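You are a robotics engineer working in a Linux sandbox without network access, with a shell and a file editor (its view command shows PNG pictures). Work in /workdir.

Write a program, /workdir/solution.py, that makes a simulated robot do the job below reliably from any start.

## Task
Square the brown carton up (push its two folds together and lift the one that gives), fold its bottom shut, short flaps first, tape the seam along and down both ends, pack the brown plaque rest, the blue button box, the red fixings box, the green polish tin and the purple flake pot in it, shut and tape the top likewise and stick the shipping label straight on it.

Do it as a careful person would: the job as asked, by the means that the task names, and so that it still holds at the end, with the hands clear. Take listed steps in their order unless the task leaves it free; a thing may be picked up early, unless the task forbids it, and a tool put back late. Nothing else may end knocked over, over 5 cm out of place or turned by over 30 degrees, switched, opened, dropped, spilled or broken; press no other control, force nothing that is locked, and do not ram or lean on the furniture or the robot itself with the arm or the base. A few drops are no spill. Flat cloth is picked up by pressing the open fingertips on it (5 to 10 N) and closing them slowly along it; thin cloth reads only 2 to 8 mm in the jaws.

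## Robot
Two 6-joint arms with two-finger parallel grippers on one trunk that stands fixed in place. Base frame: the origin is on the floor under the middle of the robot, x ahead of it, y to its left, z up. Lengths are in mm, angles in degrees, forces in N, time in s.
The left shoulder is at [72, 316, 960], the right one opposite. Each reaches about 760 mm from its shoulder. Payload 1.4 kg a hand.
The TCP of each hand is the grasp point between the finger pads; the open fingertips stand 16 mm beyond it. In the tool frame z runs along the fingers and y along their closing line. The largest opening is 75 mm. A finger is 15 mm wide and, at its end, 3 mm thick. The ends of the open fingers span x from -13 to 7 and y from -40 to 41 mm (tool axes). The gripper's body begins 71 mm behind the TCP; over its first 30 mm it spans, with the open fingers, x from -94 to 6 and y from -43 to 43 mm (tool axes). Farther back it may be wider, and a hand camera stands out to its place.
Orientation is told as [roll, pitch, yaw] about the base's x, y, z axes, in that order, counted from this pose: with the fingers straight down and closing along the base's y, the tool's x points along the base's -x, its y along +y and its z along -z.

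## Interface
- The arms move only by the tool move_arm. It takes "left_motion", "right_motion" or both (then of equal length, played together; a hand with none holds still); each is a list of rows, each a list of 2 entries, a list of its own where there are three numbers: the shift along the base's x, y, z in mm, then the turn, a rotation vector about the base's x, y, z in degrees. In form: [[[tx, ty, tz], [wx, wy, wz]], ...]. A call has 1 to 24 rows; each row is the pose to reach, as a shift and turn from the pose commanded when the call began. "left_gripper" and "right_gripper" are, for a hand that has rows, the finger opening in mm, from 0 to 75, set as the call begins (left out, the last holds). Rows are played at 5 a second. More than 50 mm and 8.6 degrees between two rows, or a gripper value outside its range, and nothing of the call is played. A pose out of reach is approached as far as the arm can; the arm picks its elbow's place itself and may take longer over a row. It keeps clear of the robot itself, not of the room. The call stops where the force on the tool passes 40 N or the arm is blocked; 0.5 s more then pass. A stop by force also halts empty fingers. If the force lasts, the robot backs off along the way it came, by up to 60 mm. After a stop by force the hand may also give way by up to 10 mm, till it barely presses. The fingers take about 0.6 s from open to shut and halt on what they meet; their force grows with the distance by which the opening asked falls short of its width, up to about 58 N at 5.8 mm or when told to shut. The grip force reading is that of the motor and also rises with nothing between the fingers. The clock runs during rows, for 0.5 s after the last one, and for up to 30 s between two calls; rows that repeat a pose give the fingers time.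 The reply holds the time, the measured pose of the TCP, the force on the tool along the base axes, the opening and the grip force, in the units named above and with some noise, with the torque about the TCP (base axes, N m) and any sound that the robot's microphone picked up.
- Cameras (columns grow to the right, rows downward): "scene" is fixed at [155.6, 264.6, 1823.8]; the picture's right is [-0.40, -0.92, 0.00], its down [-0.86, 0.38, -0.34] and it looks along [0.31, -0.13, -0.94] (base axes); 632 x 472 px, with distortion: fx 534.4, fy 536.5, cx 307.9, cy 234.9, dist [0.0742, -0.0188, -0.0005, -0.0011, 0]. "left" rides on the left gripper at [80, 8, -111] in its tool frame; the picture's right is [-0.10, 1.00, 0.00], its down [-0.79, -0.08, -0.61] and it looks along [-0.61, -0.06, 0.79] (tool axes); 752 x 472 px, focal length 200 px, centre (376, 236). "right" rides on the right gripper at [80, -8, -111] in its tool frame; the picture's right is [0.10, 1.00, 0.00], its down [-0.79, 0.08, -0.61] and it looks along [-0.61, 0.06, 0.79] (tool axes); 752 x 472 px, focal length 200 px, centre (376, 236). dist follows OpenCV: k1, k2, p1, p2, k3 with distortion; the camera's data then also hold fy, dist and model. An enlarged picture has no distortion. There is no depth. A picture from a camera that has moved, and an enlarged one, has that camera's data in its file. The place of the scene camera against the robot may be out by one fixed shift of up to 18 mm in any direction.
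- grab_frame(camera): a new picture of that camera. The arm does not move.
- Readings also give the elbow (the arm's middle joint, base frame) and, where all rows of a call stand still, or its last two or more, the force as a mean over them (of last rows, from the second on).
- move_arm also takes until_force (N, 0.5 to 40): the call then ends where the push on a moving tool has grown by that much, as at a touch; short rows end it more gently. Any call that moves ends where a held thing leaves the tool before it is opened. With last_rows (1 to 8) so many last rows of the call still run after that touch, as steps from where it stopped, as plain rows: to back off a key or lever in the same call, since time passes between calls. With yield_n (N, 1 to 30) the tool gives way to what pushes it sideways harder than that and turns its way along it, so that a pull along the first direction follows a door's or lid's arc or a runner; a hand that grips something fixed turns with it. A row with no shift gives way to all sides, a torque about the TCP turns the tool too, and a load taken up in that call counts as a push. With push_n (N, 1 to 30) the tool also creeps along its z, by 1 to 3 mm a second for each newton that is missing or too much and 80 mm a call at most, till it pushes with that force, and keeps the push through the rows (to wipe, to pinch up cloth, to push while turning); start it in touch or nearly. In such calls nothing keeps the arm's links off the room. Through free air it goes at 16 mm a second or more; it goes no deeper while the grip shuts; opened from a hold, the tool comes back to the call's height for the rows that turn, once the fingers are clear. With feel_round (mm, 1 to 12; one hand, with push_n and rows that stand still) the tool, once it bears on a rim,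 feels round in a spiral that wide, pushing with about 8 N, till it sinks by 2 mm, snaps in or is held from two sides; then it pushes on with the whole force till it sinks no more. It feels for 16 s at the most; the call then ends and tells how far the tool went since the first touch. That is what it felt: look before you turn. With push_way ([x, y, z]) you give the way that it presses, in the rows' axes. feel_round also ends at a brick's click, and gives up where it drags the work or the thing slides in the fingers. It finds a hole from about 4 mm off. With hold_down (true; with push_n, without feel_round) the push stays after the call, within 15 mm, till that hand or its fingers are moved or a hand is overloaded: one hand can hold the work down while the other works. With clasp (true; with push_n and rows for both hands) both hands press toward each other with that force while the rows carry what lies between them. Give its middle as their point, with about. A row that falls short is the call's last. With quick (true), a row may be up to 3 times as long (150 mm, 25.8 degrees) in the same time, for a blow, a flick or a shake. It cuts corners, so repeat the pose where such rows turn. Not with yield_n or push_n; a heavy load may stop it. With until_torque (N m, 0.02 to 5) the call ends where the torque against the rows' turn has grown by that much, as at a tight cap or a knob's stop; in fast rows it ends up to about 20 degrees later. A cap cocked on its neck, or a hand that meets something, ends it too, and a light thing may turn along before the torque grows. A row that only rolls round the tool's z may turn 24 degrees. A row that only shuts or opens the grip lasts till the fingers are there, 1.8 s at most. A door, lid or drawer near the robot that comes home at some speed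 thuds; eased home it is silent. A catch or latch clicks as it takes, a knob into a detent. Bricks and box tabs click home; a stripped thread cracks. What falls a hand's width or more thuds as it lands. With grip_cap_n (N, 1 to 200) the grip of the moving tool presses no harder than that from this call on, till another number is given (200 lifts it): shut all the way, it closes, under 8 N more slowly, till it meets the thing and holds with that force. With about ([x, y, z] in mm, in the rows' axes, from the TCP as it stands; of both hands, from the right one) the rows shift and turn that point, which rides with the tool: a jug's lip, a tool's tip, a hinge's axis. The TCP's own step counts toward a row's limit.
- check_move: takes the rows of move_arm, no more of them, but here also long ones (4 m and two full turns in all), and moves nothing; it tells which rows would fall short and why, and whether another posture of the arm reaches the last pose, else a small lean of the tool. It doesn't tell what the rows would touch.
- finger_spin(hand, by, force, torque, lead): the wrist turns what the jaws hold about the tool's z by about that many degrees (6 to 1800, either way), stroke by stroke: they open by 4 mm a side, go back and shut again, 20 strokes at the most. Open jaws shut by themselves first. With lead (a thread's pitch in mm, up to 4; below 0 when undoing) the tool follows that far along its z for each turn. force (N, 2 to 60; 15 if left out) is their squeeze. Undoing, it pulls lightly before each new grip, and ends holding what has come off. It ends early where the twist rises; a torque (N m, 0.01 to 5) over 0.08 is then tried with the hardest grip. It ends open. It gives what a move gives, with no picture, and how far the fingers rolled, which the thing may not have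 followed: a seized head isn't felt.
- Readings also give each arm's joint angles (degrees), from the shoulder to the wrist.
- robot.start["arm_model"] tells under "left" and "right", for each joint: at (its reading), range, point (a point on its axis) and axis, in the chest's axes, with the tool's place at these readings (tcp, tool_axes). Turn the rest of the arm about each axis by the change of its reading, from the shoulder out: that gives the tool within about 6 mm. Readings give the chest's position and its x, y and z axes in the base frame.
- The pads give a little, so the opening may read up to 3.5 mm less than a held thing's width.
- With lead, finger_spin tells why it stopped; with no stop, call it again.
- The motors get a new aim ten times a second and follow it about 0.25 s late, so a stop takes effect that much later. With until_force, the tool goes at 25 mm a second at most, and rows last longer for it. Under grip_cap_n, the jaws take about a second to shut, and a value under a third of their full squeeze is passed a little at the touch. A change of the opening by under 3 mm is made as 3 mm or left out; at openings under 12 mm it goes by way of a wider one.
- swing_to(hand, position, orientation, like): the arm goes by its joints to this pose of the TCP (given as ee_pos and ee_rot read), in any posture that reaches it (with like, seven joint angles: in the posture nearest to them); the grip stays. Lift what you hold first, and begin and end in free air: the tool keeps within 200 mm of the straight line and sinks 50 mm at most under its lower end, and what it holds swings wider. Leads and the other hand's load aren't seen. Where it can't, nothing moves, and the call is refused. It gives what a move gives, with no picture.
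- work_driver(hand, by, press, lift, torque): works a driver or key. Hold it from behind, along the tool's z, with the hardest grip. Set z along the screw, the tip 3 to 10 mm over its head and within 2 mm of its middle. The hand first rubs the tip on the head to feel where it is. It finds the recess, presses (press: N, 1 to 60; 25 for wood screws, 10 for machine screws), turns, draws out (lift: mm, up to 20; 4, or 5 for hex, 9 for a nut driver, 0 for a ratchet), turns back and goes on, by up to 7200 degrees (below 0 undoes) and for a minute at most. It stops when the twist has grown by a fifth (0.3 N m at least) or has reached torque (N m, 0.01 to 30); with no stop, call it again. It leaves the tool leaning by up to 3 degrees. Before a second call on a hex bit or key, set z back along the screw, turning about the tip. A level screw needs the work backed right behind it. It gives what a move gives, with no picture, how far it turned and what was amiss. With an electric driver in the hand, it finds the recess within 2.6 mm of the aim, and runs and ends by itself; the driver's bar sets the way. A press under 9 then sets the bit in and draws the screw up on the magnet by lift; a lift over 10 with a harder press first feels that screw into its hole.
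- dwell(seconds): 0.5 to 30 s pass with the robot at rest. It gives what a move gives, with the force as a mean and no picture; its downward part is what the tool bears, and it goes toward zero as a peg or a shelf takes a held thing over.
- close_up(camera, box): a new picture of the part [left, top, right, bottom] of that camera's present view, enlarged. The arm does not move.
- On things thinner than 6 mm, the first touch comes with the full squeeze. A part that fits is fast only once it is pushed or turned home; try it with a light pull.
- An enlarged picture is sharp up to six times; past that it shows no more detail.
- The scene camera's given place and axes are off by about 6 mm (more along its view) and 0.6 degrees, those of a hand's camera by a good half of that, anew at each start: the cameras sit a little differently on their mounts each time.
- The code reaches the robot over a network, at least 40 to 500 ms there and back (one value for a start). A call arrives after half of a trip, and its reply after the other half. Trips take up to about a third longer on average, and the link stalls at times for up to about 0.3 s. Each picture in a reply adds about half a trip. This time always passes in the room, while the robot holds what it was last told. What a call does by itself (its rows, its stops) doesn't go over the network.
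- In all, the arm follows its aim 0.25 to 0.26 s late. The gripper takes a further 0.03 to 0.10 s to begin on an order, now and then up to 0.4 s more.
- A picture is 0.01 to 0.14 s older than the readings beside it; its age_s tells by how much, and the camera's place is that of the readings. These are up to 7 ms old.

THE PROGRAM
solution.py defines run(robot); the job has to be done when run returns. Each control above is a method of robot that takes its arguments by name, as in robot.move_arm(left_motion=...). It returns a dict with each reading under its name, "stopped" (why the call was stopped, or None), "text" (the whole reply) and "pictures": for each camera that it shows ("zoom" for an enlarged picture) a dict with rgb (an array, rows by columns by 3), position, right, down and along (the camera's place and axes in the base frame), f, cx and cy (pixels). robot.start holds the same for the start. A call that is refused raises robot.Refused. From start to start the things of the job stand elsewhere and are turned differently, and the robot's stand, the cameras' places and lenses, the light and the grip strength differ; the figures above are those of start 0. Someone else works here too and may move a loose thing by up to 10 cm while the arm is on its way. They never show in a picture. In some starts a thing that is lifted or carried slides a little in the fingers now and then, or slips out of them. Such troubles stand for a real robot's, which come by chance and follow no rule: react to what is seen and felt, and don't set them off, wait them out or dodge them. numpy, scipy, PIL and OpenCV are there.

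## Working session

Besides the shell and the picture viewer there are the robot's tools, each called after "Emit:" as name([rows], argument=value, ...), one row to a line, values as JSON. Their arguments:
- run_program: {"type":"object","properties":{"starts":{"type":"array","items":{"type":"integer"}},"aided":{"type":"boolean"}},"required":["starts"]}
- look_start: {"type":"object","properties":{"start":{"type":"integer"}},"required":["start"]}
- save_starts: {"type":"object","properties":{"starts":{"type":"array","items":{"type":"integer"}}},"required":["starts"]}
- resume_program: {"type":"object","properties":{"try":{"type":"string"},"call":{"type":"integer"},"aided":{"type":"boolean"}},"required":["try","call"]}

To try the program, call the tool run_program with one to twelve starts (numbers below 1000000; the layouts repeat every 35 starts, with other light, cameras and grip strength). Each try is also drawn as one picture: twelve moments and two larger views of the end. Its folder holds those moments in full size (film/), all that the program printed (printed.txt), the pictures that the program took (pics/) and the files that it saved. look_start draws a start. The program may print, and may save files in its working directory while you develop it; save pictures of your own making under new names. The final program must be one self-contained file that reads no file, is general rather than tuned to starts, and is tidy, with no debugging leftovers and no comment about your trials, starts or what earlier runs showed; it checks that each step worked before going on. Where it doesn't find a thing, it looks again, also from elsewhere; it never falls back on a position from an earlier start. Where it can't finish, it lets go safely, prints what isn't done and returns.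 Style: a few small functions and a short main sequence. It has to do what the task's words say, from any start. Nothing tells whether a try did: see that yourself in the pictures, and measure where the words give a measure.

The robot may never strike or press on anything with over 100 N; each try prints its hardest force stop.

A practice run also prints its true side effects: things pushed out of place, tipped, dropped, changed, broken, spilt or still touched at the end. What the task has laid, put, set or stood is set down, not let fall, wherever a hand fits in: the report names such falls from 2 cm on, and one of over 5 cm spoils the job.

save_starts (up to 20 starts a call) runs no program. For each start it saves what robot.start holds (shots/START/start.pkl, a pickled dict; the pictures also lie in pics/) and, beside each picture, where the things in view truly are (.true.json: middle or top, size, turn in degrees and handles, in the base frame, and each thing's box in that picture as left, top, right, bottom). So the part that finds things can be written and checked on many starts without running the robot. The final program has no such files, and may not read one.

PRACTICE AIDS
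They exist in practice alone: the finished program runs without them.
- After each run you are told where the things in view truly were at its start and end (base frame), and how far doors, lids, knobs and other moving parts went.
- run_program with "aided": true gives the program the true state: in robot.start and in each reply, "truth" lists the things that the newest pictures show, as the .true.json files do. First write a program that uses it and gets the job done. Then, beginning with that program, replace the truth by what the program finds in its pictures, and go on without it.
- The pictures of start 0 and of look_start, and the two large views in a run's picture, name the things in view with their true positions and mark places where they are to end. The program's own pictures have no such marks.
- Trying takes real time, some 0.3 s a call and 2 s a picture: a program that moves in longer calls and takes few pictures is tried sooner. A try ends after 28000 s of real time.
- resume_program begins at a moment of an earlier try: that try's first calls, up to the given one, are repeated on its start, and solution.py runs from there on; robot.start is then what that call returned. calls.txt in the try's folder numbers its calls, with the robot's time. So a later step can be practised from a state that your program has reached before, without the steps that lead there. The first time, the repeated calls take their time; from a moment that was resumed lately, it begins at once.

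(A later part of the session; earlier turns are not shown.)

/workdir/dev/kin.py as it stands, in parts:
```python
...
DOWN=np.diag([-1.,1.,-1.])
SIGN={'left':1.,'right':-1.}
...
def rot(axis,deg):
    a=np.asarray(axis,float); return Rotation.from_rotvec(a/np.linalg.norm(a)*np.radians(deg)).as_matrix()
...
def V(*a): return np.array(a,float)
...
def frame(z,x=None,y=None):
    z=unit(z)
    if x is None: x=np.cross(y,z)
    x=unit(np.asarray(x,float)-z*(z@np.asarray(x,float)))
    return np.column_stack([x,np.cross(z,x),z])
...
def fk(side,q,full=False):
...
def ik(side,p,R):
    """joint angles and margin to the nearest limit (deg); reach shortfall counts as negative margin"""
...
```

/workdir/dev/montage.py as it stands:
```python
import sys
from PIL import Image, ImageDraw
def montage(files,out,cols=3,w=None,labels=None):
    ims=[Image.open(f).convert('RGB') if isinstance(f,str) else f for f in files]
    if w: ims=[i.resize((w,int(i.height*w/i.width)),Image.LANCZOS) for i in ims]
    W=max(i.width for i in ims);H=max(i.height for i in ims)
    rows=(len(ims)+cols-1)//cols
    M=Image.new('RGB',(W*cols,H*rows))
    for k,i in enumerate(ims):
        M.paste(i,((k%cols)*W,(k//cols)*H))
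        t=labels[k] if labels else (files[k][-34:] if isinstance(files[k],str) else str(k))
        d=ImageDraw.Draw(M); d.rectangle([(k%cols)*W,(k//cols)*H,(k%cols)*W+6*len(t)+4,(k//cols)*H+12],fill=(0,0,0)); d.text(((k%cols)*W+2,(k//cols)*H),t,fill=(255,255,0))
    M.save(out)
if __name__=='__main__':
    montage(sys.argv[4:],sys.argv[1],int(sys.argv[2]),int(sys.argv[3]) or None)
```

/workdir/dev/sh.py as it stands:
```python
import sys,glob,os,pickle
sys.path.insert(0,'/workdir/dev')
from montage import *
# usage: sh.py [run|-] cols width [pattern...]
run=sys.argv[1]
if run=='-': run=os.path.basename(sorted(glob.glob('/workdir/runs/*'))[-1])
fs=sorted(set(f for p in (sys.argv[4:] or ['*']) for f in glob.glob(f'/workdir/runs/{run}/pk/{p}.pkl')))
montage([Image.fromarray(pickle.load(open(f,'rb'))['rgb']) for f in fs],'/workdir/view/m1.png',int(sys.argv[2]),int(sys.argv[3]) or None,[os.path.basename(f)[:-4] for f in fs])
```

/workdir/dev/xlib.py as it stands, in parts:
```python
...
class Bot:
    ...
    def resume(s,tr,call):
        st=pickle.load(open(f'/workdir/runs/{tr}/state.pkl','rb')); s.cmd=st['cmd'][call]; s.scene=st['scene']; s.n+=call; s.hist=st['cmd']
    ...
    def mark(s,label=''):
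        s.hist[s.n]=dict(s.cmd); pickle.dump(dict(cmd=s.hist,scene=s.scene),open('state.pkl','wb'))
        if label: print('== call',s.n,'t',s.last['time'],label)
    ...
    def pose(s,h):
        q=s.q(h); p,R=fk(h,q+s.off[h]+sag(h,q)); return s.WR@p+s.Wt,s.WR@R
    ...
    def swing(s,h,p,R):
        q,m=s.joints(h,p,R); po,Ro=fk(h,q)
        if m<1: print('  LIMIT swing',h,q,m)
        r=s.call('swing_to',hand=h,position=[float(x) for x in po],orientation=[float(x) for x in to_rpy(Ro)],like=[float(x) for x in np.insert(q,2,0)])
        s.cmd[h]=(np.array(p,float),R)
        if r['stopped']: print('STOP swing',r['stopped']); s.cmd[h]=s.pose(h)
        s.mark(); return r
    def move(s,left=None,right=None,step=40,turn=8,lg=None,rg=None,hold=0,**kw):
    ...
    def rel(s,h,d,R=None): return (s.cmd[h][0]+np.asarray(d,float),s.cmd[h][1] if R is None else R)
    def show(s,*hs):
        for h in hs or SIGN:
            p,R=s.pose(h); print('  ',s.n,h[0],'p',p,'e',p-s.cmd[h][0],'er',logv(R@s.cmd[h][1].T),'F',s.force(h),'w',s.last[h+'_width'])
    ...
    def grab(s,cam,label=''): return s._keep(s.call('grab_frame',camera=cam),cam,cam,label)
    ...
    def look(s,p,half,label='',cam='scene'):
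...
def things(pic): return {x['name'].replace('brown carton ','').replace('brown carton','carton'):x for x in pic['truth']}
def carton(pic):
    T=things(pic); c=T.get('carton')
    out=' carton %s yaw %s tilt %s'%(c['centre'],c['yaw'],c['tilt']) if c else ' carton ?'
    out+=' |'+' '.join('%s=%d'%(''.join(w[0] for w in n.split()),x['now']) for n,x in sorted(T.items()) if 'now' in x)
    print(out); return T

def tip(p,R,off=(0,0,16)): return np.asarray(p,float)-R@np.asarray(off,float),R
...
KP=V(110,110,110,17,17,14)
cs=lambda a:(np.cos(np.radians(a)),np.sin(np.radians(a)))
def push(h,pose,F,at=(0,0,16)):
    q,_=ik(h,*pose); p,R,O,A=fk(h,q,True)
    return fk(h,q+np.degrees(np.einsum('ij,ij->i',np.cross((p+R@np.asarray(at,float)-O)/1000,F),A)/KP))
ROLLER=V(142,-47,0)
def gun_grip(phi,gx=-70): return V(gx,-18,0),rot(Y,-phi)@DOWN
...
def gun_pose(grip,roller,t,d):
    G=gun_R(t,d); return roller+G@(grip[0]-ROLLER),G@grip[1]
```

View /workdir/view/m1.png

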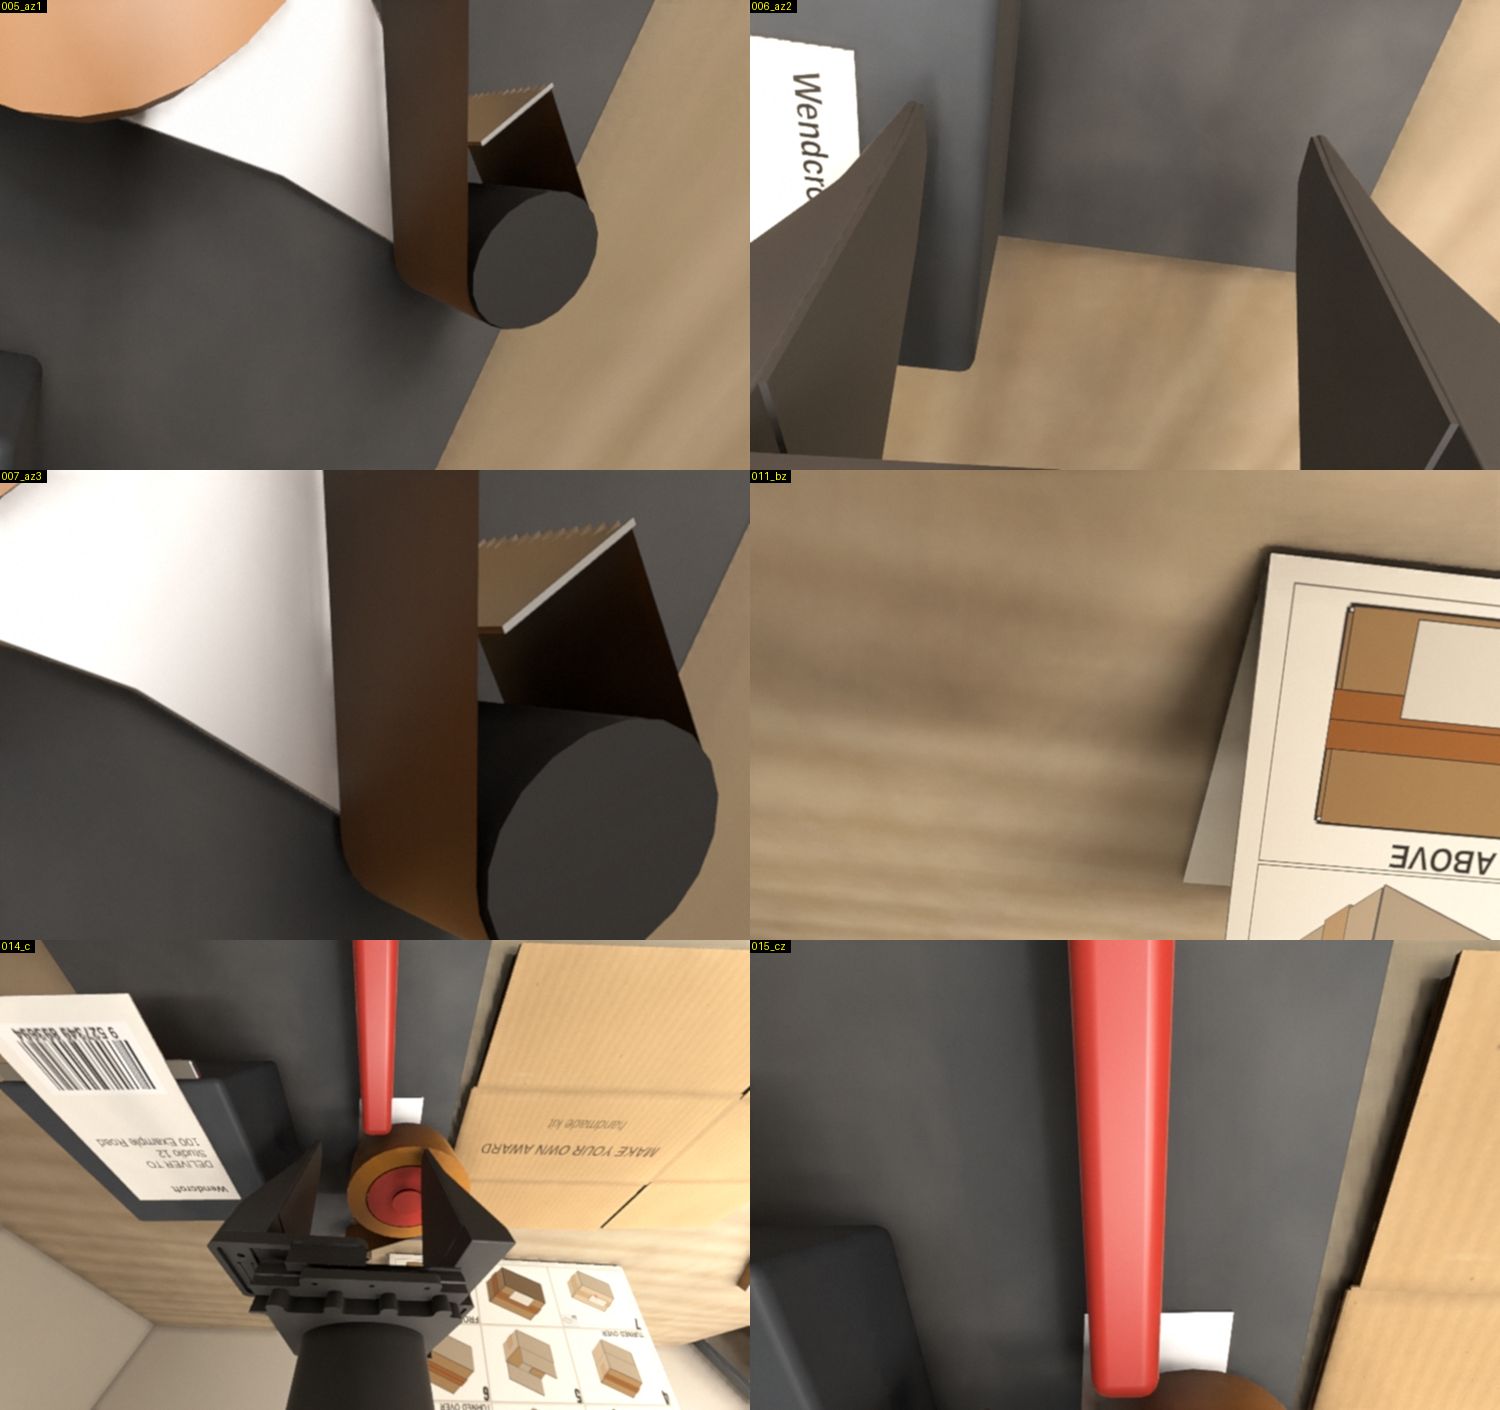

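```bash
cd /workdir; cat > solution.py <<'EOF'
import sys; sys.path.insert(0,'/workdir/dev')
from xlib import *
def run(robot):
    b=Bot(robot,29); b.grab('scene')
    G=V(511,-325,784); RG=rot(Z,-2); g=gun_grip(35,-60); P=(G+RG@g[0],RG@g[1])
    def see(p,half=200,l=''):
        T=things(b.look(p,half,l)); print({k:{a:v for a,v in t.items() if a not in('name','box')} for k,t in T.items() if 'tape' in k}); return T
    b.swing('left',V(430,180,850),rot(X,-30)@DOWN); b.swing('right',P[0]+Z*100,P[1])
    b.move(left=push('left',tip(V(430,170,750),rot(X,-30)@DOWN),-12*Z),right=P,rg=50,step=20,hold=2); b.show()
    b.move(rg=0,hold=5); b.show('right'); see(G)
    b.move(right=b.rel('right',Z*120),hold=3); b.show('right'); print(b.last['right_moment']); see(G+Z*120); b.grab('right')
    a=120; t=V(-cs(a)[1],cs(a)[0],0); c=V(500,40,765)
    W=lambda s,z,d: gun_pose(g,c+s*t+z*Z,t,d)
    b.swing('right',*W(0,80,-60)); b.move(right=W(0,30,-60),hold=3); b.show('right'); see(c+Z*60); b.grab('right'); b.mark('ready')
    for s,z in ((0,10),(0,0),(0,-10),(30,-10),(60,-10),(90,-10),(90,30),(130,30)):
        b.move(right=W(s,z,-60),step=10,hold=3); print(s,z); b.show('right'); see(c+50*t+Z*30,140,'%d_%d'%(s,z))
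    b.grab('right'); b.look(c+90*t,100,cam='left')
EOF
```

```text
(no output)
```

Emit:
run_program(starts=[29], aided=true)

```text
start 29: the program ran to its end; ended at 34 s after 31 calls; force stops 1, the hardest at 41 N; side effects: pk gun is still touched; picture: runs/025_start29/film.png
truly, at the start (base frame, mm): brown carton middle [428.0, 80.0, 742.0], turned -85.0 degrees; brown plaque rest middle [417.0, 469.0, 767.0], turned 58.0 degrees; brown carton inside top [383.0, 76.0, 828.0], turned -85.0 degrees; blue button box middle [598.0, 305.0, 769.0], turned 58.0 degrees; red fixings box middle [570.0, 422.0, 770.0], turned 58.0 degrees; green polish tin middle [460.0, 396.0, 766.0], turned 58.0 degrees; purple flake pot middle [512.0, 334.0, 774.0], turned 58.0 degrees; shipping label middle [463.0, -480.0, 830.0], turned -92.0 degrees; label feeder middle [489.0, -481.0, 792.0], turned -92.0 degrees; packing board middle [510.0, -410.0, 747.0], turned -92.0 degrees; red tape gun middle [511.0, -325.0, 784.0], turned -2.0 degrees; brown carton right bottom flap middle [357.0, -133.0, 745.0], turned to -0.0 degrees (shut 90.0, open 0.0); brown carton back bottom flap middle [350.0, -98.0, 752.0], turned to 0.0 degrees (shut 90.0, open 0.0); brown carton right wall middle [447.0, -125.0, 745.0], turned to 2.0 degrees (shut 90.0, open 0.0); brown carton back wall middle [444.0, -89.0, 752.0], turned to 178.0 degrees (shut 90.0, open 0.0); order board middle [522.0, 392.0, 747.0], turned 58.0 degrees
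truly, at the end (base frame, mm): brown carton middle [428.0, 80.0, 742.0], turned -85.0 degrees; brown plaque rest middle [417.0, 469.0, 767.0], turned 58.0 degrees; brown carton inside top [383.0, 76.0, 828.0], turned -85.0 degrees; blue button box middle [598.0, 305.0, 769.0], turned 58.0 degrees; red fixings box middle [570.0, 422.0, 770.0], turned 58.0 degrees; green polish tin middle [460.0, 396.0, 766.0], turned 58.0 degrees; purple flake pot middle [512.0, 334.0, 774.0], turned 58.0 degrees; shipping label middle [463.0, -480.0, 830.0], turned -92.0 degrees; brown carton left wall middle [424.0, 115.0, 749.0], turned to 2.0 degrees (shut 90.0, open 0.0); red tape gun middle [316.0, -110.0, 899.0], turned 23.0 degrees; brown carton left top flap middle [514.0, 123.0, 749.0], turned to 0.0 degrees (shut 90.0, open 0.0); brown carton left bottom flap middle [335.0, 106.0, 749.0], turned to 0.0 degrees (shut 90.0, open 0.0); brown carton front top flap middle [521.0, 88.0, 742.0], turned to 0.0 degrees (shut 90.0, open 0.0); brown carton front bottom flap middle [334.0, 71.0, 742.0], turned to 0.0 degrees (shut 90.0, open 0.0); brown carton back bottom flap middle [350.0, -98.0, 752.0], turned to 0.0 degrees (shut 90.0, open 0.0); brown carton right bottom flap middle [357.0, -133.0, 745.0], turned to -0.0 degrees (shut 90.0, open 0.0)
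truly, parts that move: brown carton right bottom flap turns from 90 (shut) to 0 (open) degrees: -0 at the start, -0 to -0 on the way, -0 at the end; brown carton back bottom flap turns from 90 (shut) to 0 (open) degrees: 0 at the start, 0 to 0 on the way, 0 at the end; brown carton right wall turns from 90 (shut) to 0 (open) degrees: 2 at the start, 2 to 2 on the way, 2 at the end; brown carton back wall turns from 90 (shut) to 0 (open) degrees: 178 at the start, 178 to 178 on the way, 178 at the end; brown carton left wall turns from 90 (shut) to 0 (open) degrees: 2 at the start, 2 to 2 on the way, 2 at the end; brown carton left top flap turns from 90 (shut) to 0 (open) degrees: 0 at the start, 0 to 0 on the way, 0 at the end; brown carton left bottom flap turns from 90 (shut) to 0 (open) degrees: 0 at the start, 0 to 0 on the way, 0 at the end; brown carton front top flap turns from 90 (shut) to 0 (open) degrees: 0 at the start, 0 to 0 on the way, 0 at the end
```

```bash
cd /workdir; ./L; python dev/sh.py - 4 450
```

```text
/workdir/runs/025_start29
   4 l p [414.8 185.4 763.2] e [-6.1 -3.9 22.8] er [-1.7  3.   1.5] F [-0.1  8.1 36.6] w 74.2
   4 r p [ 448.6 -341.1  783.9] e [-1.8 -0.3 -0.1] er [-0.5  0.4  0.3] F [-1.1  0.2  1.5] w 50.0
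   5 r p [ 448.8 -340.5  783.8] e [-1.6  0.4 -0.2] er [-0.3  0.1  0.3] F [ 0.9 -0.3  5. ] w 22.0
{'red tape gun': {'centre': [511.0, -325.0, 784.0], 'size': [307.0, 125.0, 58.0], 'yaw': -1.0, 'tilt': 0, 'foot_top_z': [755.0, 813.0], 'handles': [[417.0, -340.0, 784.0]]}}
   7 r p [ 440.2 -339.6  894. ] e [-10.2   1.3 -10. ] er [0.1 3.4 0.3] F [ 0.  -1.  -6.7] w 22.0
[-0.07, 0.33, 0.04]
{'red tape gun': {'centre': [501.0, -324.0, 889.0], 'size': [307.0, 125.0, 58.0], 'yaw': -1.0, 'tilt': 3, 'foot_top_z': [850.0, 927.0], 'handles': [[407.0, -339.0, 894.0]]}}
STOP swing stopped (left hand): the force on the tool passed its limit at 41 N (the readings are from after the stop); the commanded pose is now the measured one
   11 r p [376.4 -75.1 915.1] e [ 15.3 -34.9  -6. ] er [-12.5  -6.6  -1.2] F [-0.3 -0.9 -2.1] w 22.0
{'red tape gun': {'centre': [429.0, -46.0, 898.0], 'size': [307.0, 125.0, 58.0], 'yaw': 22.0, 'tilt': 76, 'foot_top_z': [763.0, 1032.0], 'handles': [[348.0, -83.0, 929.0]]}}
== call 13 t 15.1 ready
0 10
   14 r p [374.8 -75.4 896.6] e [ 13.8 -35.1  -4.5] er [-12.   -6.4  -1.1] F [ 0.9 -0.4 -1.8] w 22.0
{'red tape gun': {'centre': [428.0, -45.0, 880.0], 'size': [307.0, 125.0, 58.0], 'yaw': 22.0, 'tilt': 77, 'foot_top_z': [745.0, 1014.0], 'handles': [[347.0, -84.0, 911.0]]}}
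0 0
   16 r p [376.3 -73.8 890.9] e [ 15.3 -33.6  -0.2] er [-10.6  -8.   -0.6] F [-1.4  0.1 -0.5] w 22.0
{'red tape gun': {'centre': [429.0, -43.0, 876.0], 'size': [307.0, 125.0, 58.0], 'yaw': 23.0, 'tilt': 77, 'foot_top_z': [746.0, 1007.0], 'handles': [[348.0, -83.0, 904.0]]}}
0 -10
   18 r p [377.4 -73.3 885.1] e [ 16.4 -33.1   4. ] er [-9.5 -9.4 -0.1] F [-0.6 -0.3  0.2] w 22.0
{'red tape gun': {'centre': [430.0, -41.0, 873.0], 'size': [307.0, 125.0, 58.0], 'yaw': 24.0, 'tilt': 77, 'foot_top_z': [746.0, 1000.0], 'handles': [[349.0, -83.0, 898.0]]}}
30 -10
   20 r p [354.4 -87.1 883.3] e [ 19.3 -31.8   2.2] er [ -9.6 -10.5   0. ] F [ 3.1  1.3 -2.7] w 22.0
{'red tape gun': {'centre': [408.0, -55.0, 871.0], 'size': [307.0, 125.0, 58.0], 'yaw': 24.0, 'tilt': 77, 'foot_top_z': [746.0, 997.0], 'handles': [[325.0, -97.0, 895.0]]}}
60 -10
   22 r p [ 327.9 -103.4  882.7] e [ 18.8 -33.2   1.6] er [ -9.5 -10.6   0.2] F [ 2.4 -0.4 -1.1] w 22.0
{'red tape gun': {'centre': [382.0, -72.0, 871.0], 'size': [307.0, 125.0, 58.0], 'yaw': 24.0, 'tilt': 76, 'foot_top_z': [746.0, 996.0], 'handles': [[300.0, -114.0, 895.0]]}}
90 -10
   24 r p [ 303.7 -118.8  882.6] e [ 20.6 -33.6   1.5] er [ -9.6 -10.8   0.2] F [ 2.3  0.6 -2.7] w 22.0
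{'red tape gun': {'centre': [357.0, -87.0, 871.0], 'size': [307.0, 125.0, 58.0], 'yaw': 24.0, 'tilt': 76, 'foot_top_z': [746.0, 996.0], 'handles': [[275.0, -129.0, 894.0]]}}
90 30
   26 r p [ 294.1 -120.1  918. ] e [ 11.  -34.9  -3.1] er [-11.   -6.8  -0.2] F [ 0.2 -0.6 -6.6] w 22.0
{'red tape gun': {'centre': [347.0, -90.0, 901.0], 'size': [307.0, 125.0, 58.0], 'yaw': 24.0, 'tilt': 77, 'foot_top_z': [768.0, 1034.0], 'handles': [[266.0, -130.0, 931.0]]}}
130 30
   28 r p [ 263.7 -140.4  916.4] e [ 15.2 -35.2  -4.7] er [-11.9  -6.7  -0.4] F [ 2.5 -0.1 -5.2] w 22.0
{'red tape gun': {'centre': [316.0, -110.0, 899.0], 'size': [307.0, 125.0, 58.0], 'yaw': 23.0, 'tilt': 76, 'foot_top_z': [765.0, 1033.0], 'handles': [[235.0, -149.0, 930.0]]}}
09:14:12
```

View /workdir/view/m1.png

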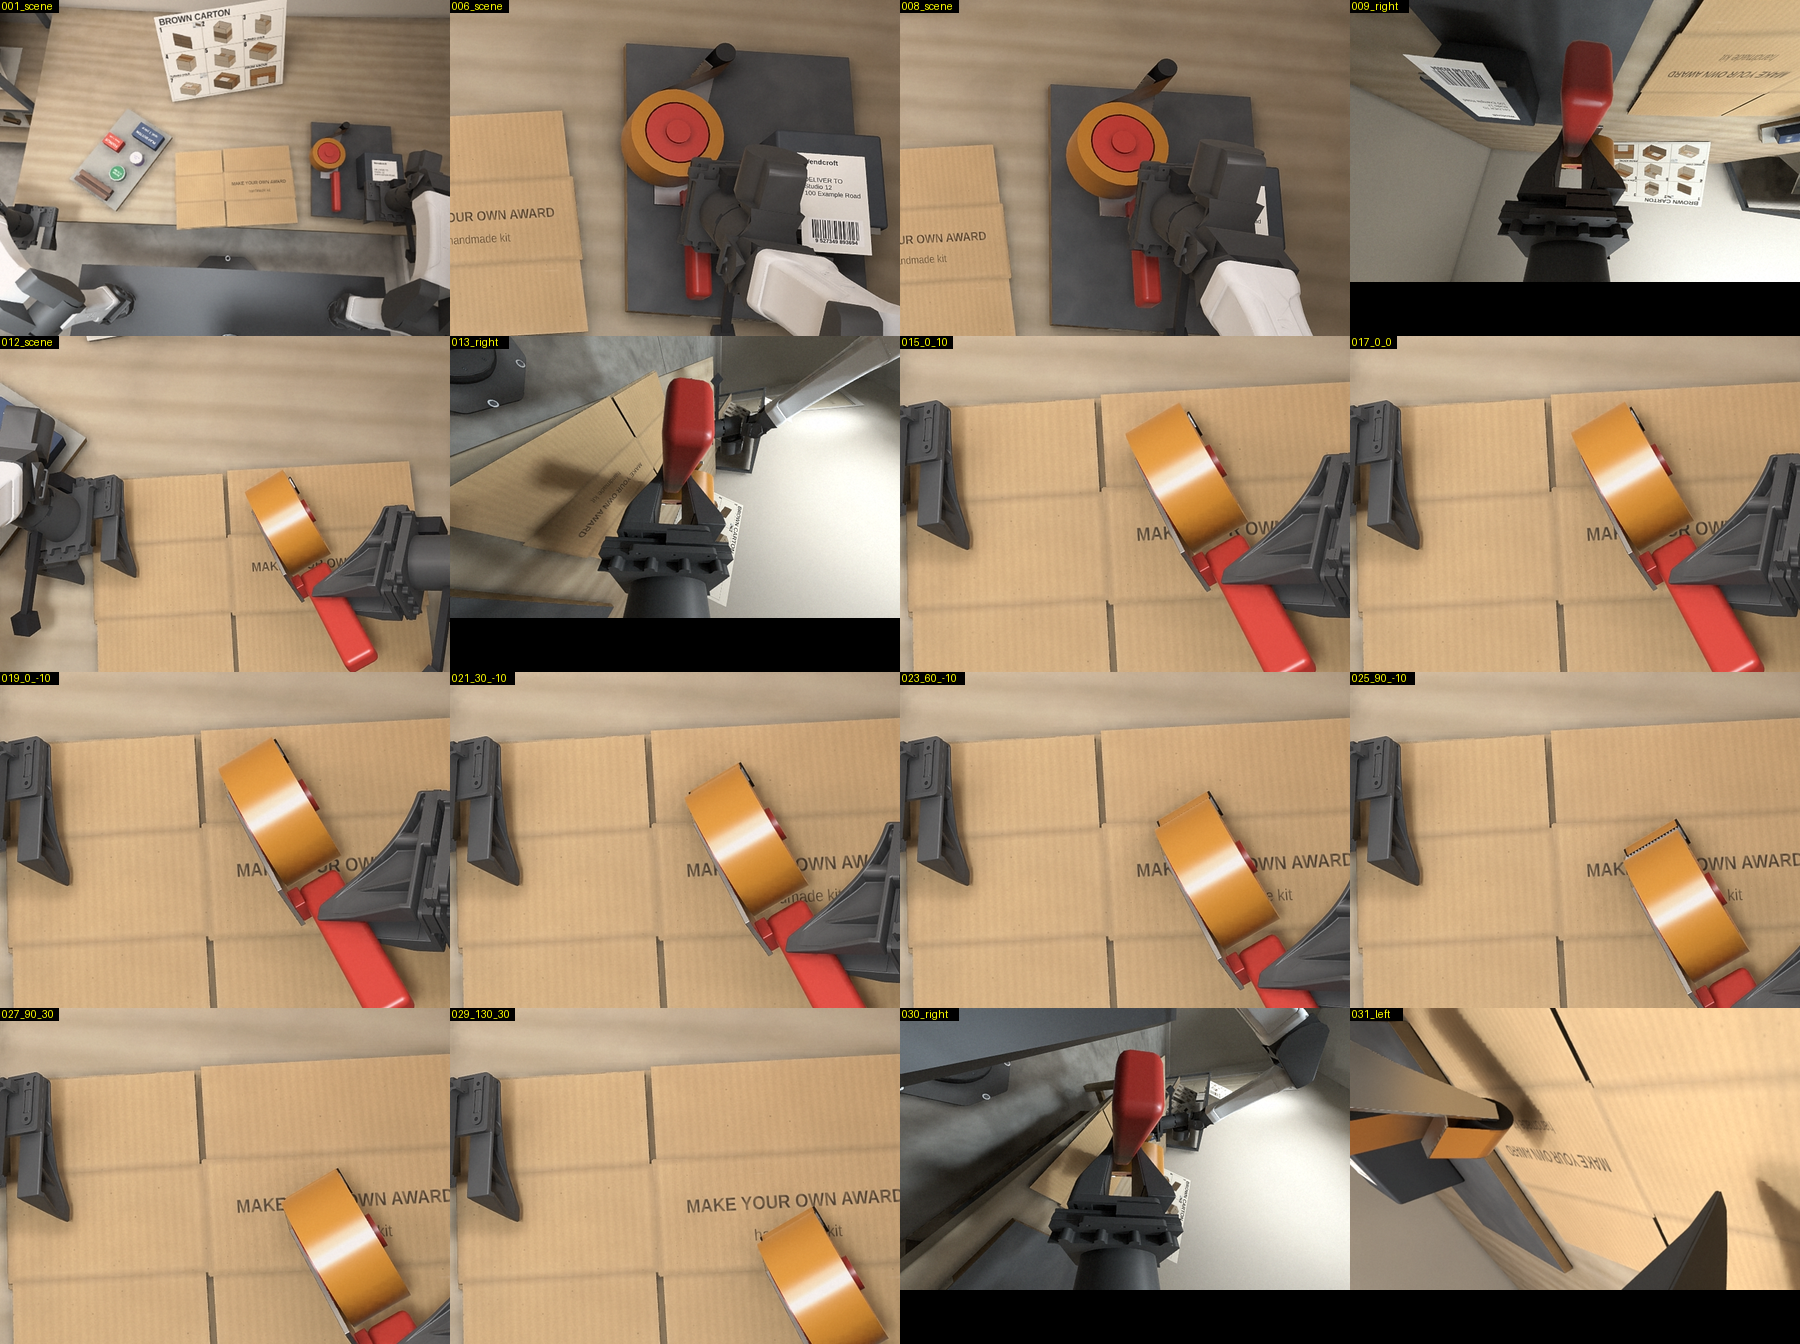

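```bash
cd /workdir; cat >> dev/xlib.py <<'EOF'
def loads(h,pose,L):
    q,_=ik(h,*pose); p,R,O,A=fk(h,q,True)
    return fk(h,q+sum(np.degrees(np.einsum('ij,ij->i',np.cross((p+R@np.asarray(at,float)-O)/1000,F),A)/KP) for F,at in L))
def gun_cmd(g,pose,F=V(0,0,0),w=3.3):
    return loads('right',pose,[(w*Z,g[1].T@(V(35,-5,0)-g[0])),(F,g[1].T@(ROLLER-g[0]))])
def roller_at(b,g):
    p,R=b.pose('right'); return p+R@g[1].T@(ROLLER-g[0])
EOF
cat > solution.py <<'EOF'
import sys; sys.path.insert(0,'/workdir/dev')
from xlib import *
def run(robot):
    b=Bot(robot,29); b.grab('scene')
    G=V(511,-325,784); RG=rot(Z,-2); g=gun_grip(35,-60); P=(G+RG@g[0],RG@g[1])
    def see(p,half=200,l=''):
        T=things(b.look(p,half,l)); print({k:[t.get(a) for a in('centre','yaw','tilt')] for k,t in T.items() if 'tape' in k},'roller',roller_at(b,g)); return T
    b.swing('left',V(430,180,850),rot(X,-30)@DOWN); b.swing('right',P[0]+Z*100,P[1])
    b.move(left=push('left',tip(V(430,170,750),rot(X,-30)@DOWN),-12*Z),right=P,lg=0,rg=50,step=20,hold=2); b.show()
    b.move(rg=0,hold=5)
    b.move(right=gun_cmd(g,(P[0]+Z*120,P[1])),hold=3); b.show('right'); print(b.last['right_moment']); see(G+Z*120)
    a=120; t=V(-cs(a)[1],cs(a)[0],0); c=V(520,0,765)
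    W=lambda s,z,d,N=0: gun_cmd(g,gun_pose(g,c+s*t+z*Z,t,d),-N*Z)
    b.swing('right',*W(0,80,-60)); b.move(right=W(0,30,-60),hold=3); b.show('right'); see(c+Z*60); b.mark('ready')
    for s,z,N in ((0,0,2),(0,0,5),(30,0,5),(30,0,10),(60,0,10),(90,0,10),(90,30,0),(130,30,0)):
        b.move(right=W(s,z,-60,N),step=10,hold=3); print(s,z,N); b.show('right'); see(c+50*t+Z*30,140,'%d_%d_%d'%(s,z,N))
    b.look(c+90*t,100,cam='left')
EOF
```

```text
(no output)
```

Emit:
run_program(starts=[29], aided=true)

```text
start 29: the program ran to its end; ended at 34 s after 27 calls; force stops 0; side effects: pk gun is still touched; carton left is still touched; picture: runs/026_start29/film.png
truly, at the start (base frame, mm): brown carton middle [428.0, 80.0, 742.0], turned -85.0 degrees; brown plaque rest middle [417.0, 469.0, 767.0], turned 58.0 degrees; brown carton inside top [383.0, 76.0, 828.0], turned -85.0 degrees; blue button box middle [598.0, 305.0, 769.0], turned 58.0 degrees; red fixings box middle [570.0, 422.0, 770.0], turned 58.0 degrees; green polish tin middle [460.0, 396.0, 766.0], turned 58.0 degrees; purple flake pot middle [512.0, 334.0, 774.0], turned 58.0 degrees; shipping label middle [463.0, -480.0, 830.0], turned -92.0 degrees; label feeder middle [489.0, -481.0, 792.0], turned -92.0 degrees; packing board middle [510.0, -410.0, 747.0], turned -92.0 degrees; red tape gun middle [511.0, -325.0, 784.0], turned -2.0 degrees; brown carton right bottom flap middle [357.0, -133.0, 745.0], turned to -0.0 degrees (shut 90.0, open 0.0); brown carton back bottom flap middle [350.0, -98.0, 752.0], turned to 0.0 degrees (shut 90.0, open 0.0); brown carton right wall middle [447.0, -125.0, 745.0], turned to 2.0 degrees (shut 90.0, open 0.0); brown carton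 back wall middle [444.0, -89.0, 752.0], turned to 178.0 degrees (shut 90.0, open 0.0); order board middle [522.0, 392.0, 747.0], turned 58.0 degrees
truly, at the end (base frame, mm): brown carton middle [427.0, 76.0, 742.0], turned -84.0 degrees; brown plaque rest middle [417.0, 469.0, 767.0], turned 58.0 degrees; brown carton inside top [383.0, 72.0, 828.0], turned -84.0 degrees; blue button box middle [598.0, 305.0, 769.0], turned 58.0 degrees; red fixings box middle [570.0, 422.0, 770.0], turned 58.0 degrees; green polish tin middle [460.0, 396.0, 766.0], turned 58.0 degrees; purple flake pot middle [512.0, 334.0, 774.0], turned 58.0 degrees; shipping label middle [463.0, -480.0, 830.0], turned -92.0 degrees; brown carton left wall middle [424.0, 111.0, 748.0], turned to 2.0 degrees (shut 90.0, open 0.0); red tape gun middle [321.0, -113.0, 895.0], turned 30.0 degrees; brown carton left top flap middle [513.0, 119.0, 748.0], turned to 0.0 degrees (shut 90.0, open 0.0); brown carton left bottom flap middle [334.0, 102.0, 748.0], turned to 0.0 degrees (shut 90.0, open 0.0); brown carton front top flap middle [521.0, 85.0, 742.0], turned to 0.1 degrees (shut 90.0, open 0.0); brown carton front bottom flap middle [334.0, 67.0, 742.0], turned to 0.1 degrees (shut 90.0, open 0.0); brown carton back bottom flap middle [350.0, -102.0, 752.0], turned to 0.0 degrees (shut 90.0, open 0.0); brown carton right bottom flap middle [357.0, -137.0, 745.0], turned to -0.0 degrees (shut 90.0, open 0.0)
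truly, parts that move: brown carton right bottom flap turns from 90 (shut) to 0 (open) degrees: -0 at the start, -0 to -0 on the way, -0 at the end; brown carton back bottom flap turns from 90 (shut) to 0 (open) degrees: 0 at the start, 0 to 0 on the way, 0 at the end; brown carton right wall turns from 90 (shut) to 0 (open) degrees: 2 at the start, 2 to 2 on the way, 2 at the end; brown carton back wall turns from 90 (shut) to 0 (open) degrees: 178 at the start, 178 to 178 on the way, 178 at the end; brown carton left wall turns from 90 (shut) to 0 (open) degrees: 2 at the start, 2 to 2.1 on the way, 2 at the end; brown carton left top flap turns from 90 (shut) to 0 (open) degrees: 0 at the start, 0 to 0 on the way, 0 at the end; brown carton left bottom flap turns from 90 (shut) to 0 (open) degrees: 0 at the start, 0 to 0 on the way, 0 at the end; brown carton front top flap turns from 90 (shut) to 0 (open) degrees: 0 at the start, 0 to 0.1 on the way, 0.1 at the end
```

```bash
cd /workdir; ./L; python dev/sh.py - 4 400
```

```text
/workdir/runs/026_start29
   4 l p [417.5 185.3 758.1] e [-3.4 -4.  17.7] er [-2.5  2.   0.8] F [ 0.3  9.7 25.4] w 0.0
   4 r p [ 448.6 -341.1  784.3] e [-1.8 -0.2  0.3] er [-0.5  0.3  0.3] F [-0.8  0.1  1.5] w 50.0
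   6 r p [ 450.7 -342.3  905.8] e [-12.6  -0.7 -12.1] er [-0.1  3.8 -0.1] F [ 0.   0.6 -5.4] w 22.0
[-0.07, 0.37, -0.01]
{'red tape gun': [[511.0, -326.0, 904.0], -2.0, 0]} roller [ 651.6 -378.4  905.6]
   9 r p [384.8 -81.8 920.5] e [  2.3  -2.3 -11.6] er [-3.8  2.9 -2.5] F [-0.6 -0.7 -2.2] w 22.0
{'red tape gun': [[436.0, -49.0, 902.0], 29.0, 88]} roller [524.9  -8.7 791.3]
== call 10 t 13.3 ready
0 0 2
   11 r p [382.5 -81.4 892.5] e [ 1.4 -1.4 -1.9] er [-0.6 -0.5 -0.4] F [-0.8  0.2  0.6] w 22.0
{'red tape gun': [[433.0, -47.0, 878.0], 31.0, 90]} roller [522.6  -1.6 767.5]
0 0 5
   13 r p [379.8 -80.5 889.5] e [1.9 0.5 6.2] er [ 1.6 -4.8  1.3] F [0.1 0.  2.6] w 22.0
{'red tape gun': [[432.0, -46.0, 876.0], 31.0, 90]} roller [520.5   0.3 765.7]
30 0 5
   15 r p [355.4 -96.1 889.4] e [ 3.5 -0.2  5.5] er [ 1.8 -4.8  1.2] F [2.1 1.6 0. ] w 22.0
{'red tape gun': [[407.0, -61.0, 876.0], 31.0, 90]} roller [496.4 -15.1 766.1]
30 0 10
   17 r p [352.1 -97.1 884.3] e [ 6.8  1.  17.6] er [  5.6 -10.3   3.4] F [ 0.2 -1.1  6.9] w 22.0
{'red tape gun': [[405.0, -63.0, 874.0], 31.0, 90]} roller [491.6 -15.5 759.7]
60 0 10
   19 r p [ 326.8 -111.4  882.8] e [ 7.8  1.7 14.2] er [  6.  -10.4   2.9] F [2.3 0.1 4.2] w 22.0
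{'red tape gun': [[379.0, -75.0, 872.0], 31.0, 90]} roller [467.6 -29.7 759.7]
90 0 10
   21 r p [ 301.  -125.7  885. ] e [ 8.7  2.3 14.6] er [ 5.9 -9.4  2.1] F [0.3 2.2 3.8] w 22.0
{'red tape gun': [[353.0, -90.0, 874.0], 31.0, 90]} roller [440.7 -44.9 760.2]
90 30 0
   23 r p [ 305.  -126.4  916. ] e [ -0.1  -2.  -14.2] er [-4.5  1.8 -1.3] F [ 0.6  1.2 -6.2] w 22.0
{'red tape gun': [[356.0, -94.0, 897.0], 29.0, 88]} roller [445.3 -52.9 787.4]
130 30 0
   25 r p [ 270.6 -146.4  914.7] e [ -0.7  -2.2 -14.6] er [-4.8  1.5 -0.1] F [ 2.3 -1.  -5. ] w 22.0
{'red tape gun': [[321.0, -113.0, 895.0], 30.0, 88]} roller [409.8 -72.  785.4]
09:16:12
```

View /workdir/view/m1.png

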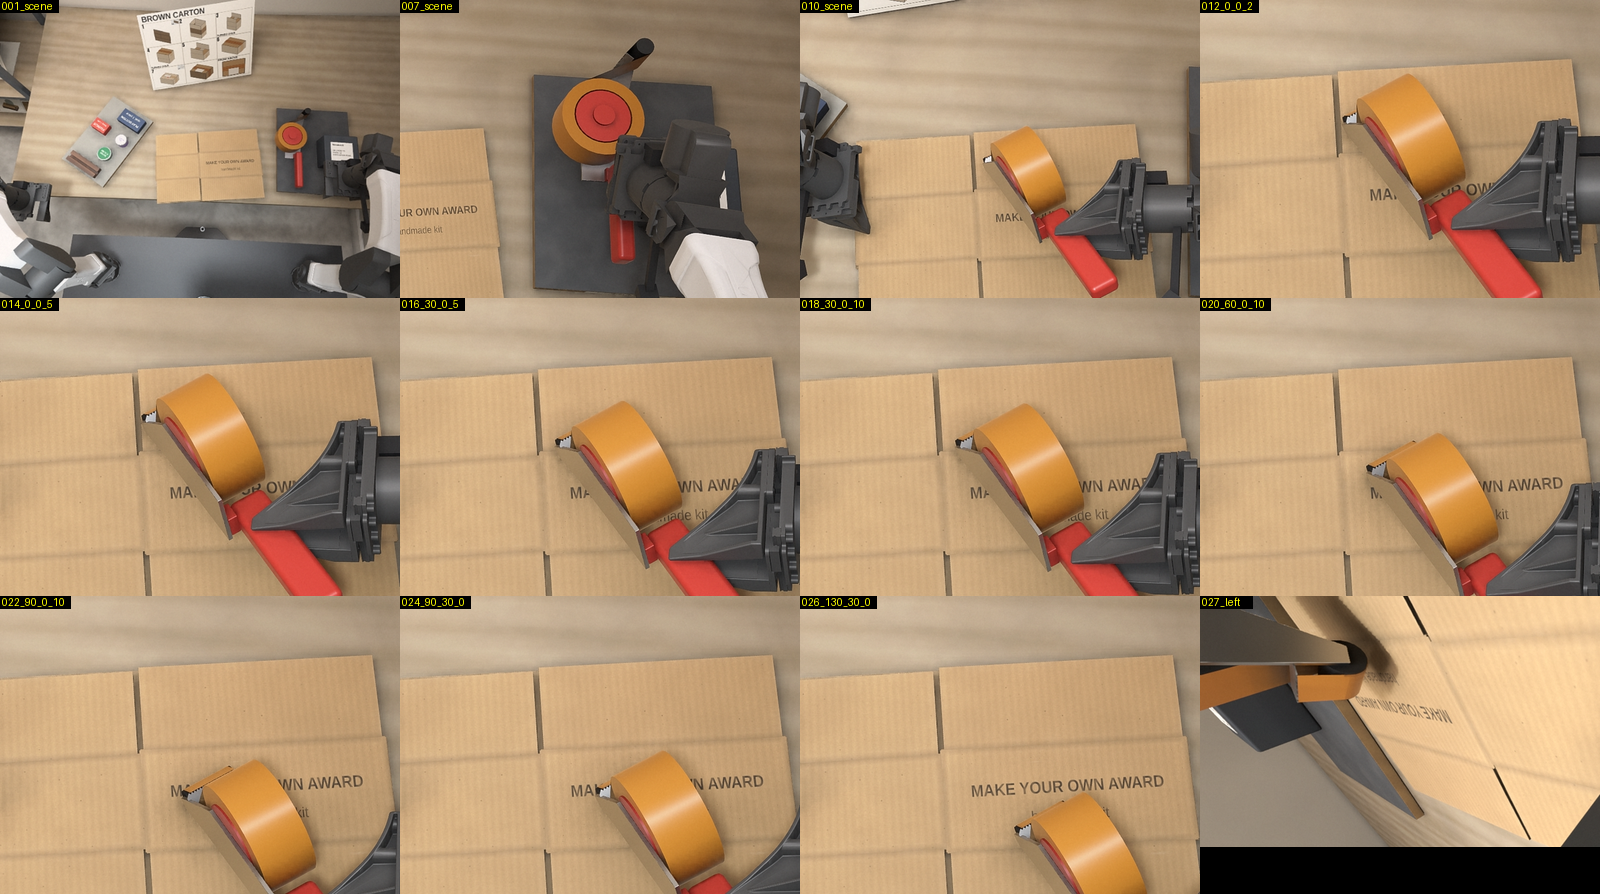

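```bash
cd /workdir; cat >> dev/xlib.py <<'EOF'
def clasp(h,c,pitch,F=0,gap=0,yaw=0,beta=32,half=123.5):
    v=V(cs(pitch)[1],0,cs(pitch)[0]); n=-SIGN[h]*Y; Rc=rot(Z,yaw); R=Rc@frame(n*cs(beta)[0]+v*cs(beta)[1],x=n); n=Rc@n
    return push(h,tip(c-(half+gap)*n,R,(7,0,16)),F*n,(7,0,16))
EOF
cat > solution.py <<'EOF'
import sys; sys.path.insert(0,'/workdir/dev')
from xlib import *
def run(robot):
    b=Bot(robot,29); b.resume('024_start29',36)
    see=lambda l='': carton(b.look(V(430,-30,850),260,l))
    def go(L,**k): b.move(**{h:[clasp(h,*x) for x in L] for h in SIGN},**k); b.show()
    c=V(432,-97,858)
    b.move(right=b.rel('right',V(0,-60,20)))
    go([(c+Z*60,150,0,50,2),(c,110,0,25,2)],lg=75,rg=75); see()
    go([(c,110,0,0,2),(c,110,8,0,2)],step=15,hold=2); see()
    go([(c+Z*40,110,8,0,2),(V(450,0,950),125,8)],step=25); see()
    go([(V(460,0,945),155,8),(V(470,0,905),200,8)],step=25,turn=6); see()
    go([(V(470,0,876),200,8)],step=10,hold=2); see()
    go([(V(470,0,876),200,0),(V(470,0,876),200,0,40)],step=15); see(); b.mark('standing')
EOF
```

```text
(no output)
```

Emit:
resume_program(try="024_start29", call=36, aided=true)

```text
start 29: the program ran to its end; ended at 108 s after 13 calls; force stops 0; side effects: none; picture: runs/027_start29/film.png
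truly, at the start (base frame, mm): brown carton middle [428.0, 80.0, 742.0], turned -85.0 degrees; brown plaque rest middle [417.0, 469.0, 767.0], turned 58.0 degrees; brown carton inside top [383.0, 76.0, 828.0], turned -85.0 degrees; blue button box middle [598.0, 305.0, 769.0], turned 58.0 degrees; red fixings box middle [570.0, 422.0, 770.0], turned 58.0 degrees; green polish tin middle [460.0, 396.0, 766.0], turned 58.0 degrees; purple flake pot middle [512.0, 334.0, 774.0], turned 58.0 degrees; shipping label middle [463.0, -480.0, 830.0], turned -92.0 degrees; label feeder middle [489.0, -481.0, 792.0], turned -92.0 degrees; packing board middle [510.0, -410.0, 747.0], turned -92.0 degrees; red tape gun middle [511.0, -325.0, 784.0], turned -2.0 degrees; brown carton right bottom flap middle [357.0, -133.0, 745.0], turned to -0.0 degrees (shut 90.0, open 0.0); brown carton back bottom flap middle [350.0, -98.0, 752.0], turned to 0.0 degrees (shut 90.0, open 0.0); brown carton right wall middle [447.0, -125.0, 745.0], turned to 2.0 degrees (shut 90.0, open 0.0); brown carton back wall middle [444.0, -89.0, 752.0], turned to 178.0 degrees (shut 90.0, open 0.0); order board middle [522.0, 392.0, 747.0], turned 58.0 degrees
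truly, at the end (base frame, mm): brown carton middle [350.0, 0.0, 876.0], turned -93.0 degrees; brown plaque rest middle [417.0, 469.0, 767.0], turned 58.0 degrees; brown carton inside top [437.0, -5.0, 921.0], turned -93.0 degrees; blue button box middle [598.0, 305.0, 769.0], turned 58.0 degrees; red fixings box middle [570.0, 422.0, 770.0], turned 58.0 degrees; green polish tin middle [460.0, 396.0, 766.0], turned 58.0 degrees; purple flake pot middle [512.0, 334.0, 774.0], turned 58.0 degrees; shipping label middle [463.0, -480.0, 830.0], turned -92.0 degrees; brown carton left wall middle [443.0, 122.0, 876.0], turned to 93.1 degrees (shut 90.0, open 0.0); brown carton right wall middle [431.0, -122.0, 876.0], turned to 93.1 degrees (shut 90.0, open 0.0); brown carton left bottom flap middle [443.0, 122.0, 966.0], turned to -0.0 degrees (shut 90.0, open 0.0); brown carton right bottom flap middle [431.0, -122.0, 966.0], turned to -0.0 degrees (shut 90.0, open 0.0); brown carton left top flap middle [443.0, 121.0, 787.0], turned to 0.4 degrees (shut 90.0, open 0.0); brown carton right top flap middle [431.0, -122.0, 787.0], turned to -0.0 degrees (shut 90.0, open 0.0); brown carton back wall middle [524.0, 0.0, 876.0], turned to 86.9 degrees (shut 90.0, open 0.0); red tape gun middle [522.0, -334.0, 784.0], turned -42.0 degrees
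truly, parts that move: brown carton right bottom flap turns from 90 (shut) to 0 (open) degrees: -0 at the start, -0 to -0 on the way, -0 at the end; brown carton back bottom flap turns from 90 (shut) to 0 (open) degrees: 0 at the start, 0 to 0 on the way, 0 at the end; brown carton right wall turns from 90 (shut) to 0 (open) degrees: 2 at the start, 2 to 135.1 on the way, 93.1 at the end; brown carton back wall turns from 90 (shut) to 0 (open) degrees: 178 at the start, 45 to 178 on the way, 86.9 at the end; brown carton right top flap turns from 90 (shut) to 0 (open) degrees: -0 at the start, -0 to -0 on the way, -0 at the end; brown carton back top flap turns from 90 (shut) to 0 (open) degrees: 0 at the start, 0 to 0 on the way, 0 at the end; brown carton front bottom flap turns from 90 (shut) to 0 (open) degrees: 0 at the start, 0 to 0 on the way, 0 at the end; brown carton left wall turns from 90 (shut) to 0 (open) degrees: 129.1 at the start, 83.3 to 135 on the way, 93.1 at the end
```

```bash
cd /workdir; ./L; python dev/sh.py - 3 500
```

```text
/workdir/runs/027_start29
  LIMIT right (array([-14.8,  42.7,  56.7,  90.9,  61.7, -20.5]), np.float64(-2.9322223896459434))
  NOTE 37 ['right hand out of reach, approached as far as the arm can: row 2 (row 2: joint 4 at its end (1 is at the shoulder); short by 12.0 mm and 0.0 degrees)']
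  LIMIT right (array([-15.7,  44.1,  60.8,  88.1,  54.7,  -9.2]), np.float64(-0.09930097072624733))
   38 l p [421.9  70.6 851.4] e [-2.   2.  -7.5] er [ 0.1  3.9 -0.3] F [-1.   0.8  1.2] w 74.9
   38 r p [ 425.6 -263.4  863.1] e [-9.8 -0.7  4.2] er [2.6 3.6 1.4] F [-1.1 -0.3  2. ] w 74.9
 carton [432.0, -97.0, 742.0] yaw -88.0 tilt 0 |bw=91 lbf=0 ltf=0 lw=88 rbf=0 rtf=0 rw=88
   40 l p [424.9  39.2 858.6] e [ 8.8  6.9 -4.4] er [0.5 0.9 2.9] F [-1.3 10.2  0.9] w 74.9
   40 r p [ 429.  -235.1  860.6] e [ 2.  -9.3  1.3] er [-0.9 -1.6 -0.6] F [ -0.1 -11.5   1.3] w 74.9
 carton [437.0, -99.0, 742.0] yaw -89.0 tilt 0 |bbf=0 bw=89 lbf=0 ltf=0 lw=90 rbf=0 rtf=0 rw=90
   42 l p [458.9 136.8 950.1] e [19.1  8.1 -3.7] er [ 2.2 -0.7  5.6] F [ 2.   8.3 -2.3] w 74.9
   42 r p [ 437.6 -135.9  951.2] e [-2.2 -7.2 -2.6] er [-0.2 -1.2  0.4] F [-1.3 -8.6 -1.7] w 74.9
 carton [425.0, -3.0, 833.0] yaw -94.0 tilt 16 |bbf=0 bw=86 lbf=0 ltf=0 lw=93 rbf=0 rtf=0 rw=93
   44 l p [471.1 136.6 900.3] e [  3.8   9.3 -10.9] er [ 3.4 -1.4  0.1] F [-2.2  9.3  0.4] w 74.9
   44 r p [ 467.1 -136.2  906.6] e [-0.2 -8.9 -4.6] er [-0.8 -1.8 -0.3] F [-3.8 -9.4  0. ] w 74.9
 carton [350.0, -1.0, 891.0] yaw -92.0 tilt 89 |bbf=0 bw=86 lbf=0 ltf=0 lw=93 rbf=0 rtf=0 rw=93
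   46 l p [469.2 135.8 883.7] e [2.  8.5 1.5] er [1.2 1.1 0.9] F [-1.8 13.6  5.3] w 74.9
   46 r p [ 463.7 -136.3  887.4] e [-3.5 -9.   5.1] er [ 0.7  0.6 -0.9] F [ -1.5 -13.4   6. ] w 74.9
 carton [350.0, 0.0, 876.0] yaw -93.0 tilt 90 |bbf=0 bw=86 lbf=0 ltf=0 lw=93 rbf=0 rtf=0 rw=93
   48 l p [472.7 181.1 880.4] e [1.8 0.4 2. ] er [-0.4 -0.2  0.7] F [-2.9 -1.1  0.4] w 74.9
   48 r p [ 470.5 -181.7  879.7] e [-0.4 -0.9  1.3] er [ 1.  -0.6 -0.8] F [-3.7  0.9  0. ] w 74.9
 carton [350.0, 0.0, 876.0] yaw -93.0 tilt 90 |bw=86 lbf=0 ltf=0 lw=93 rbf=0 rtf=0 rw=93
== call 49 t 107.4 standing
09:18:15
```

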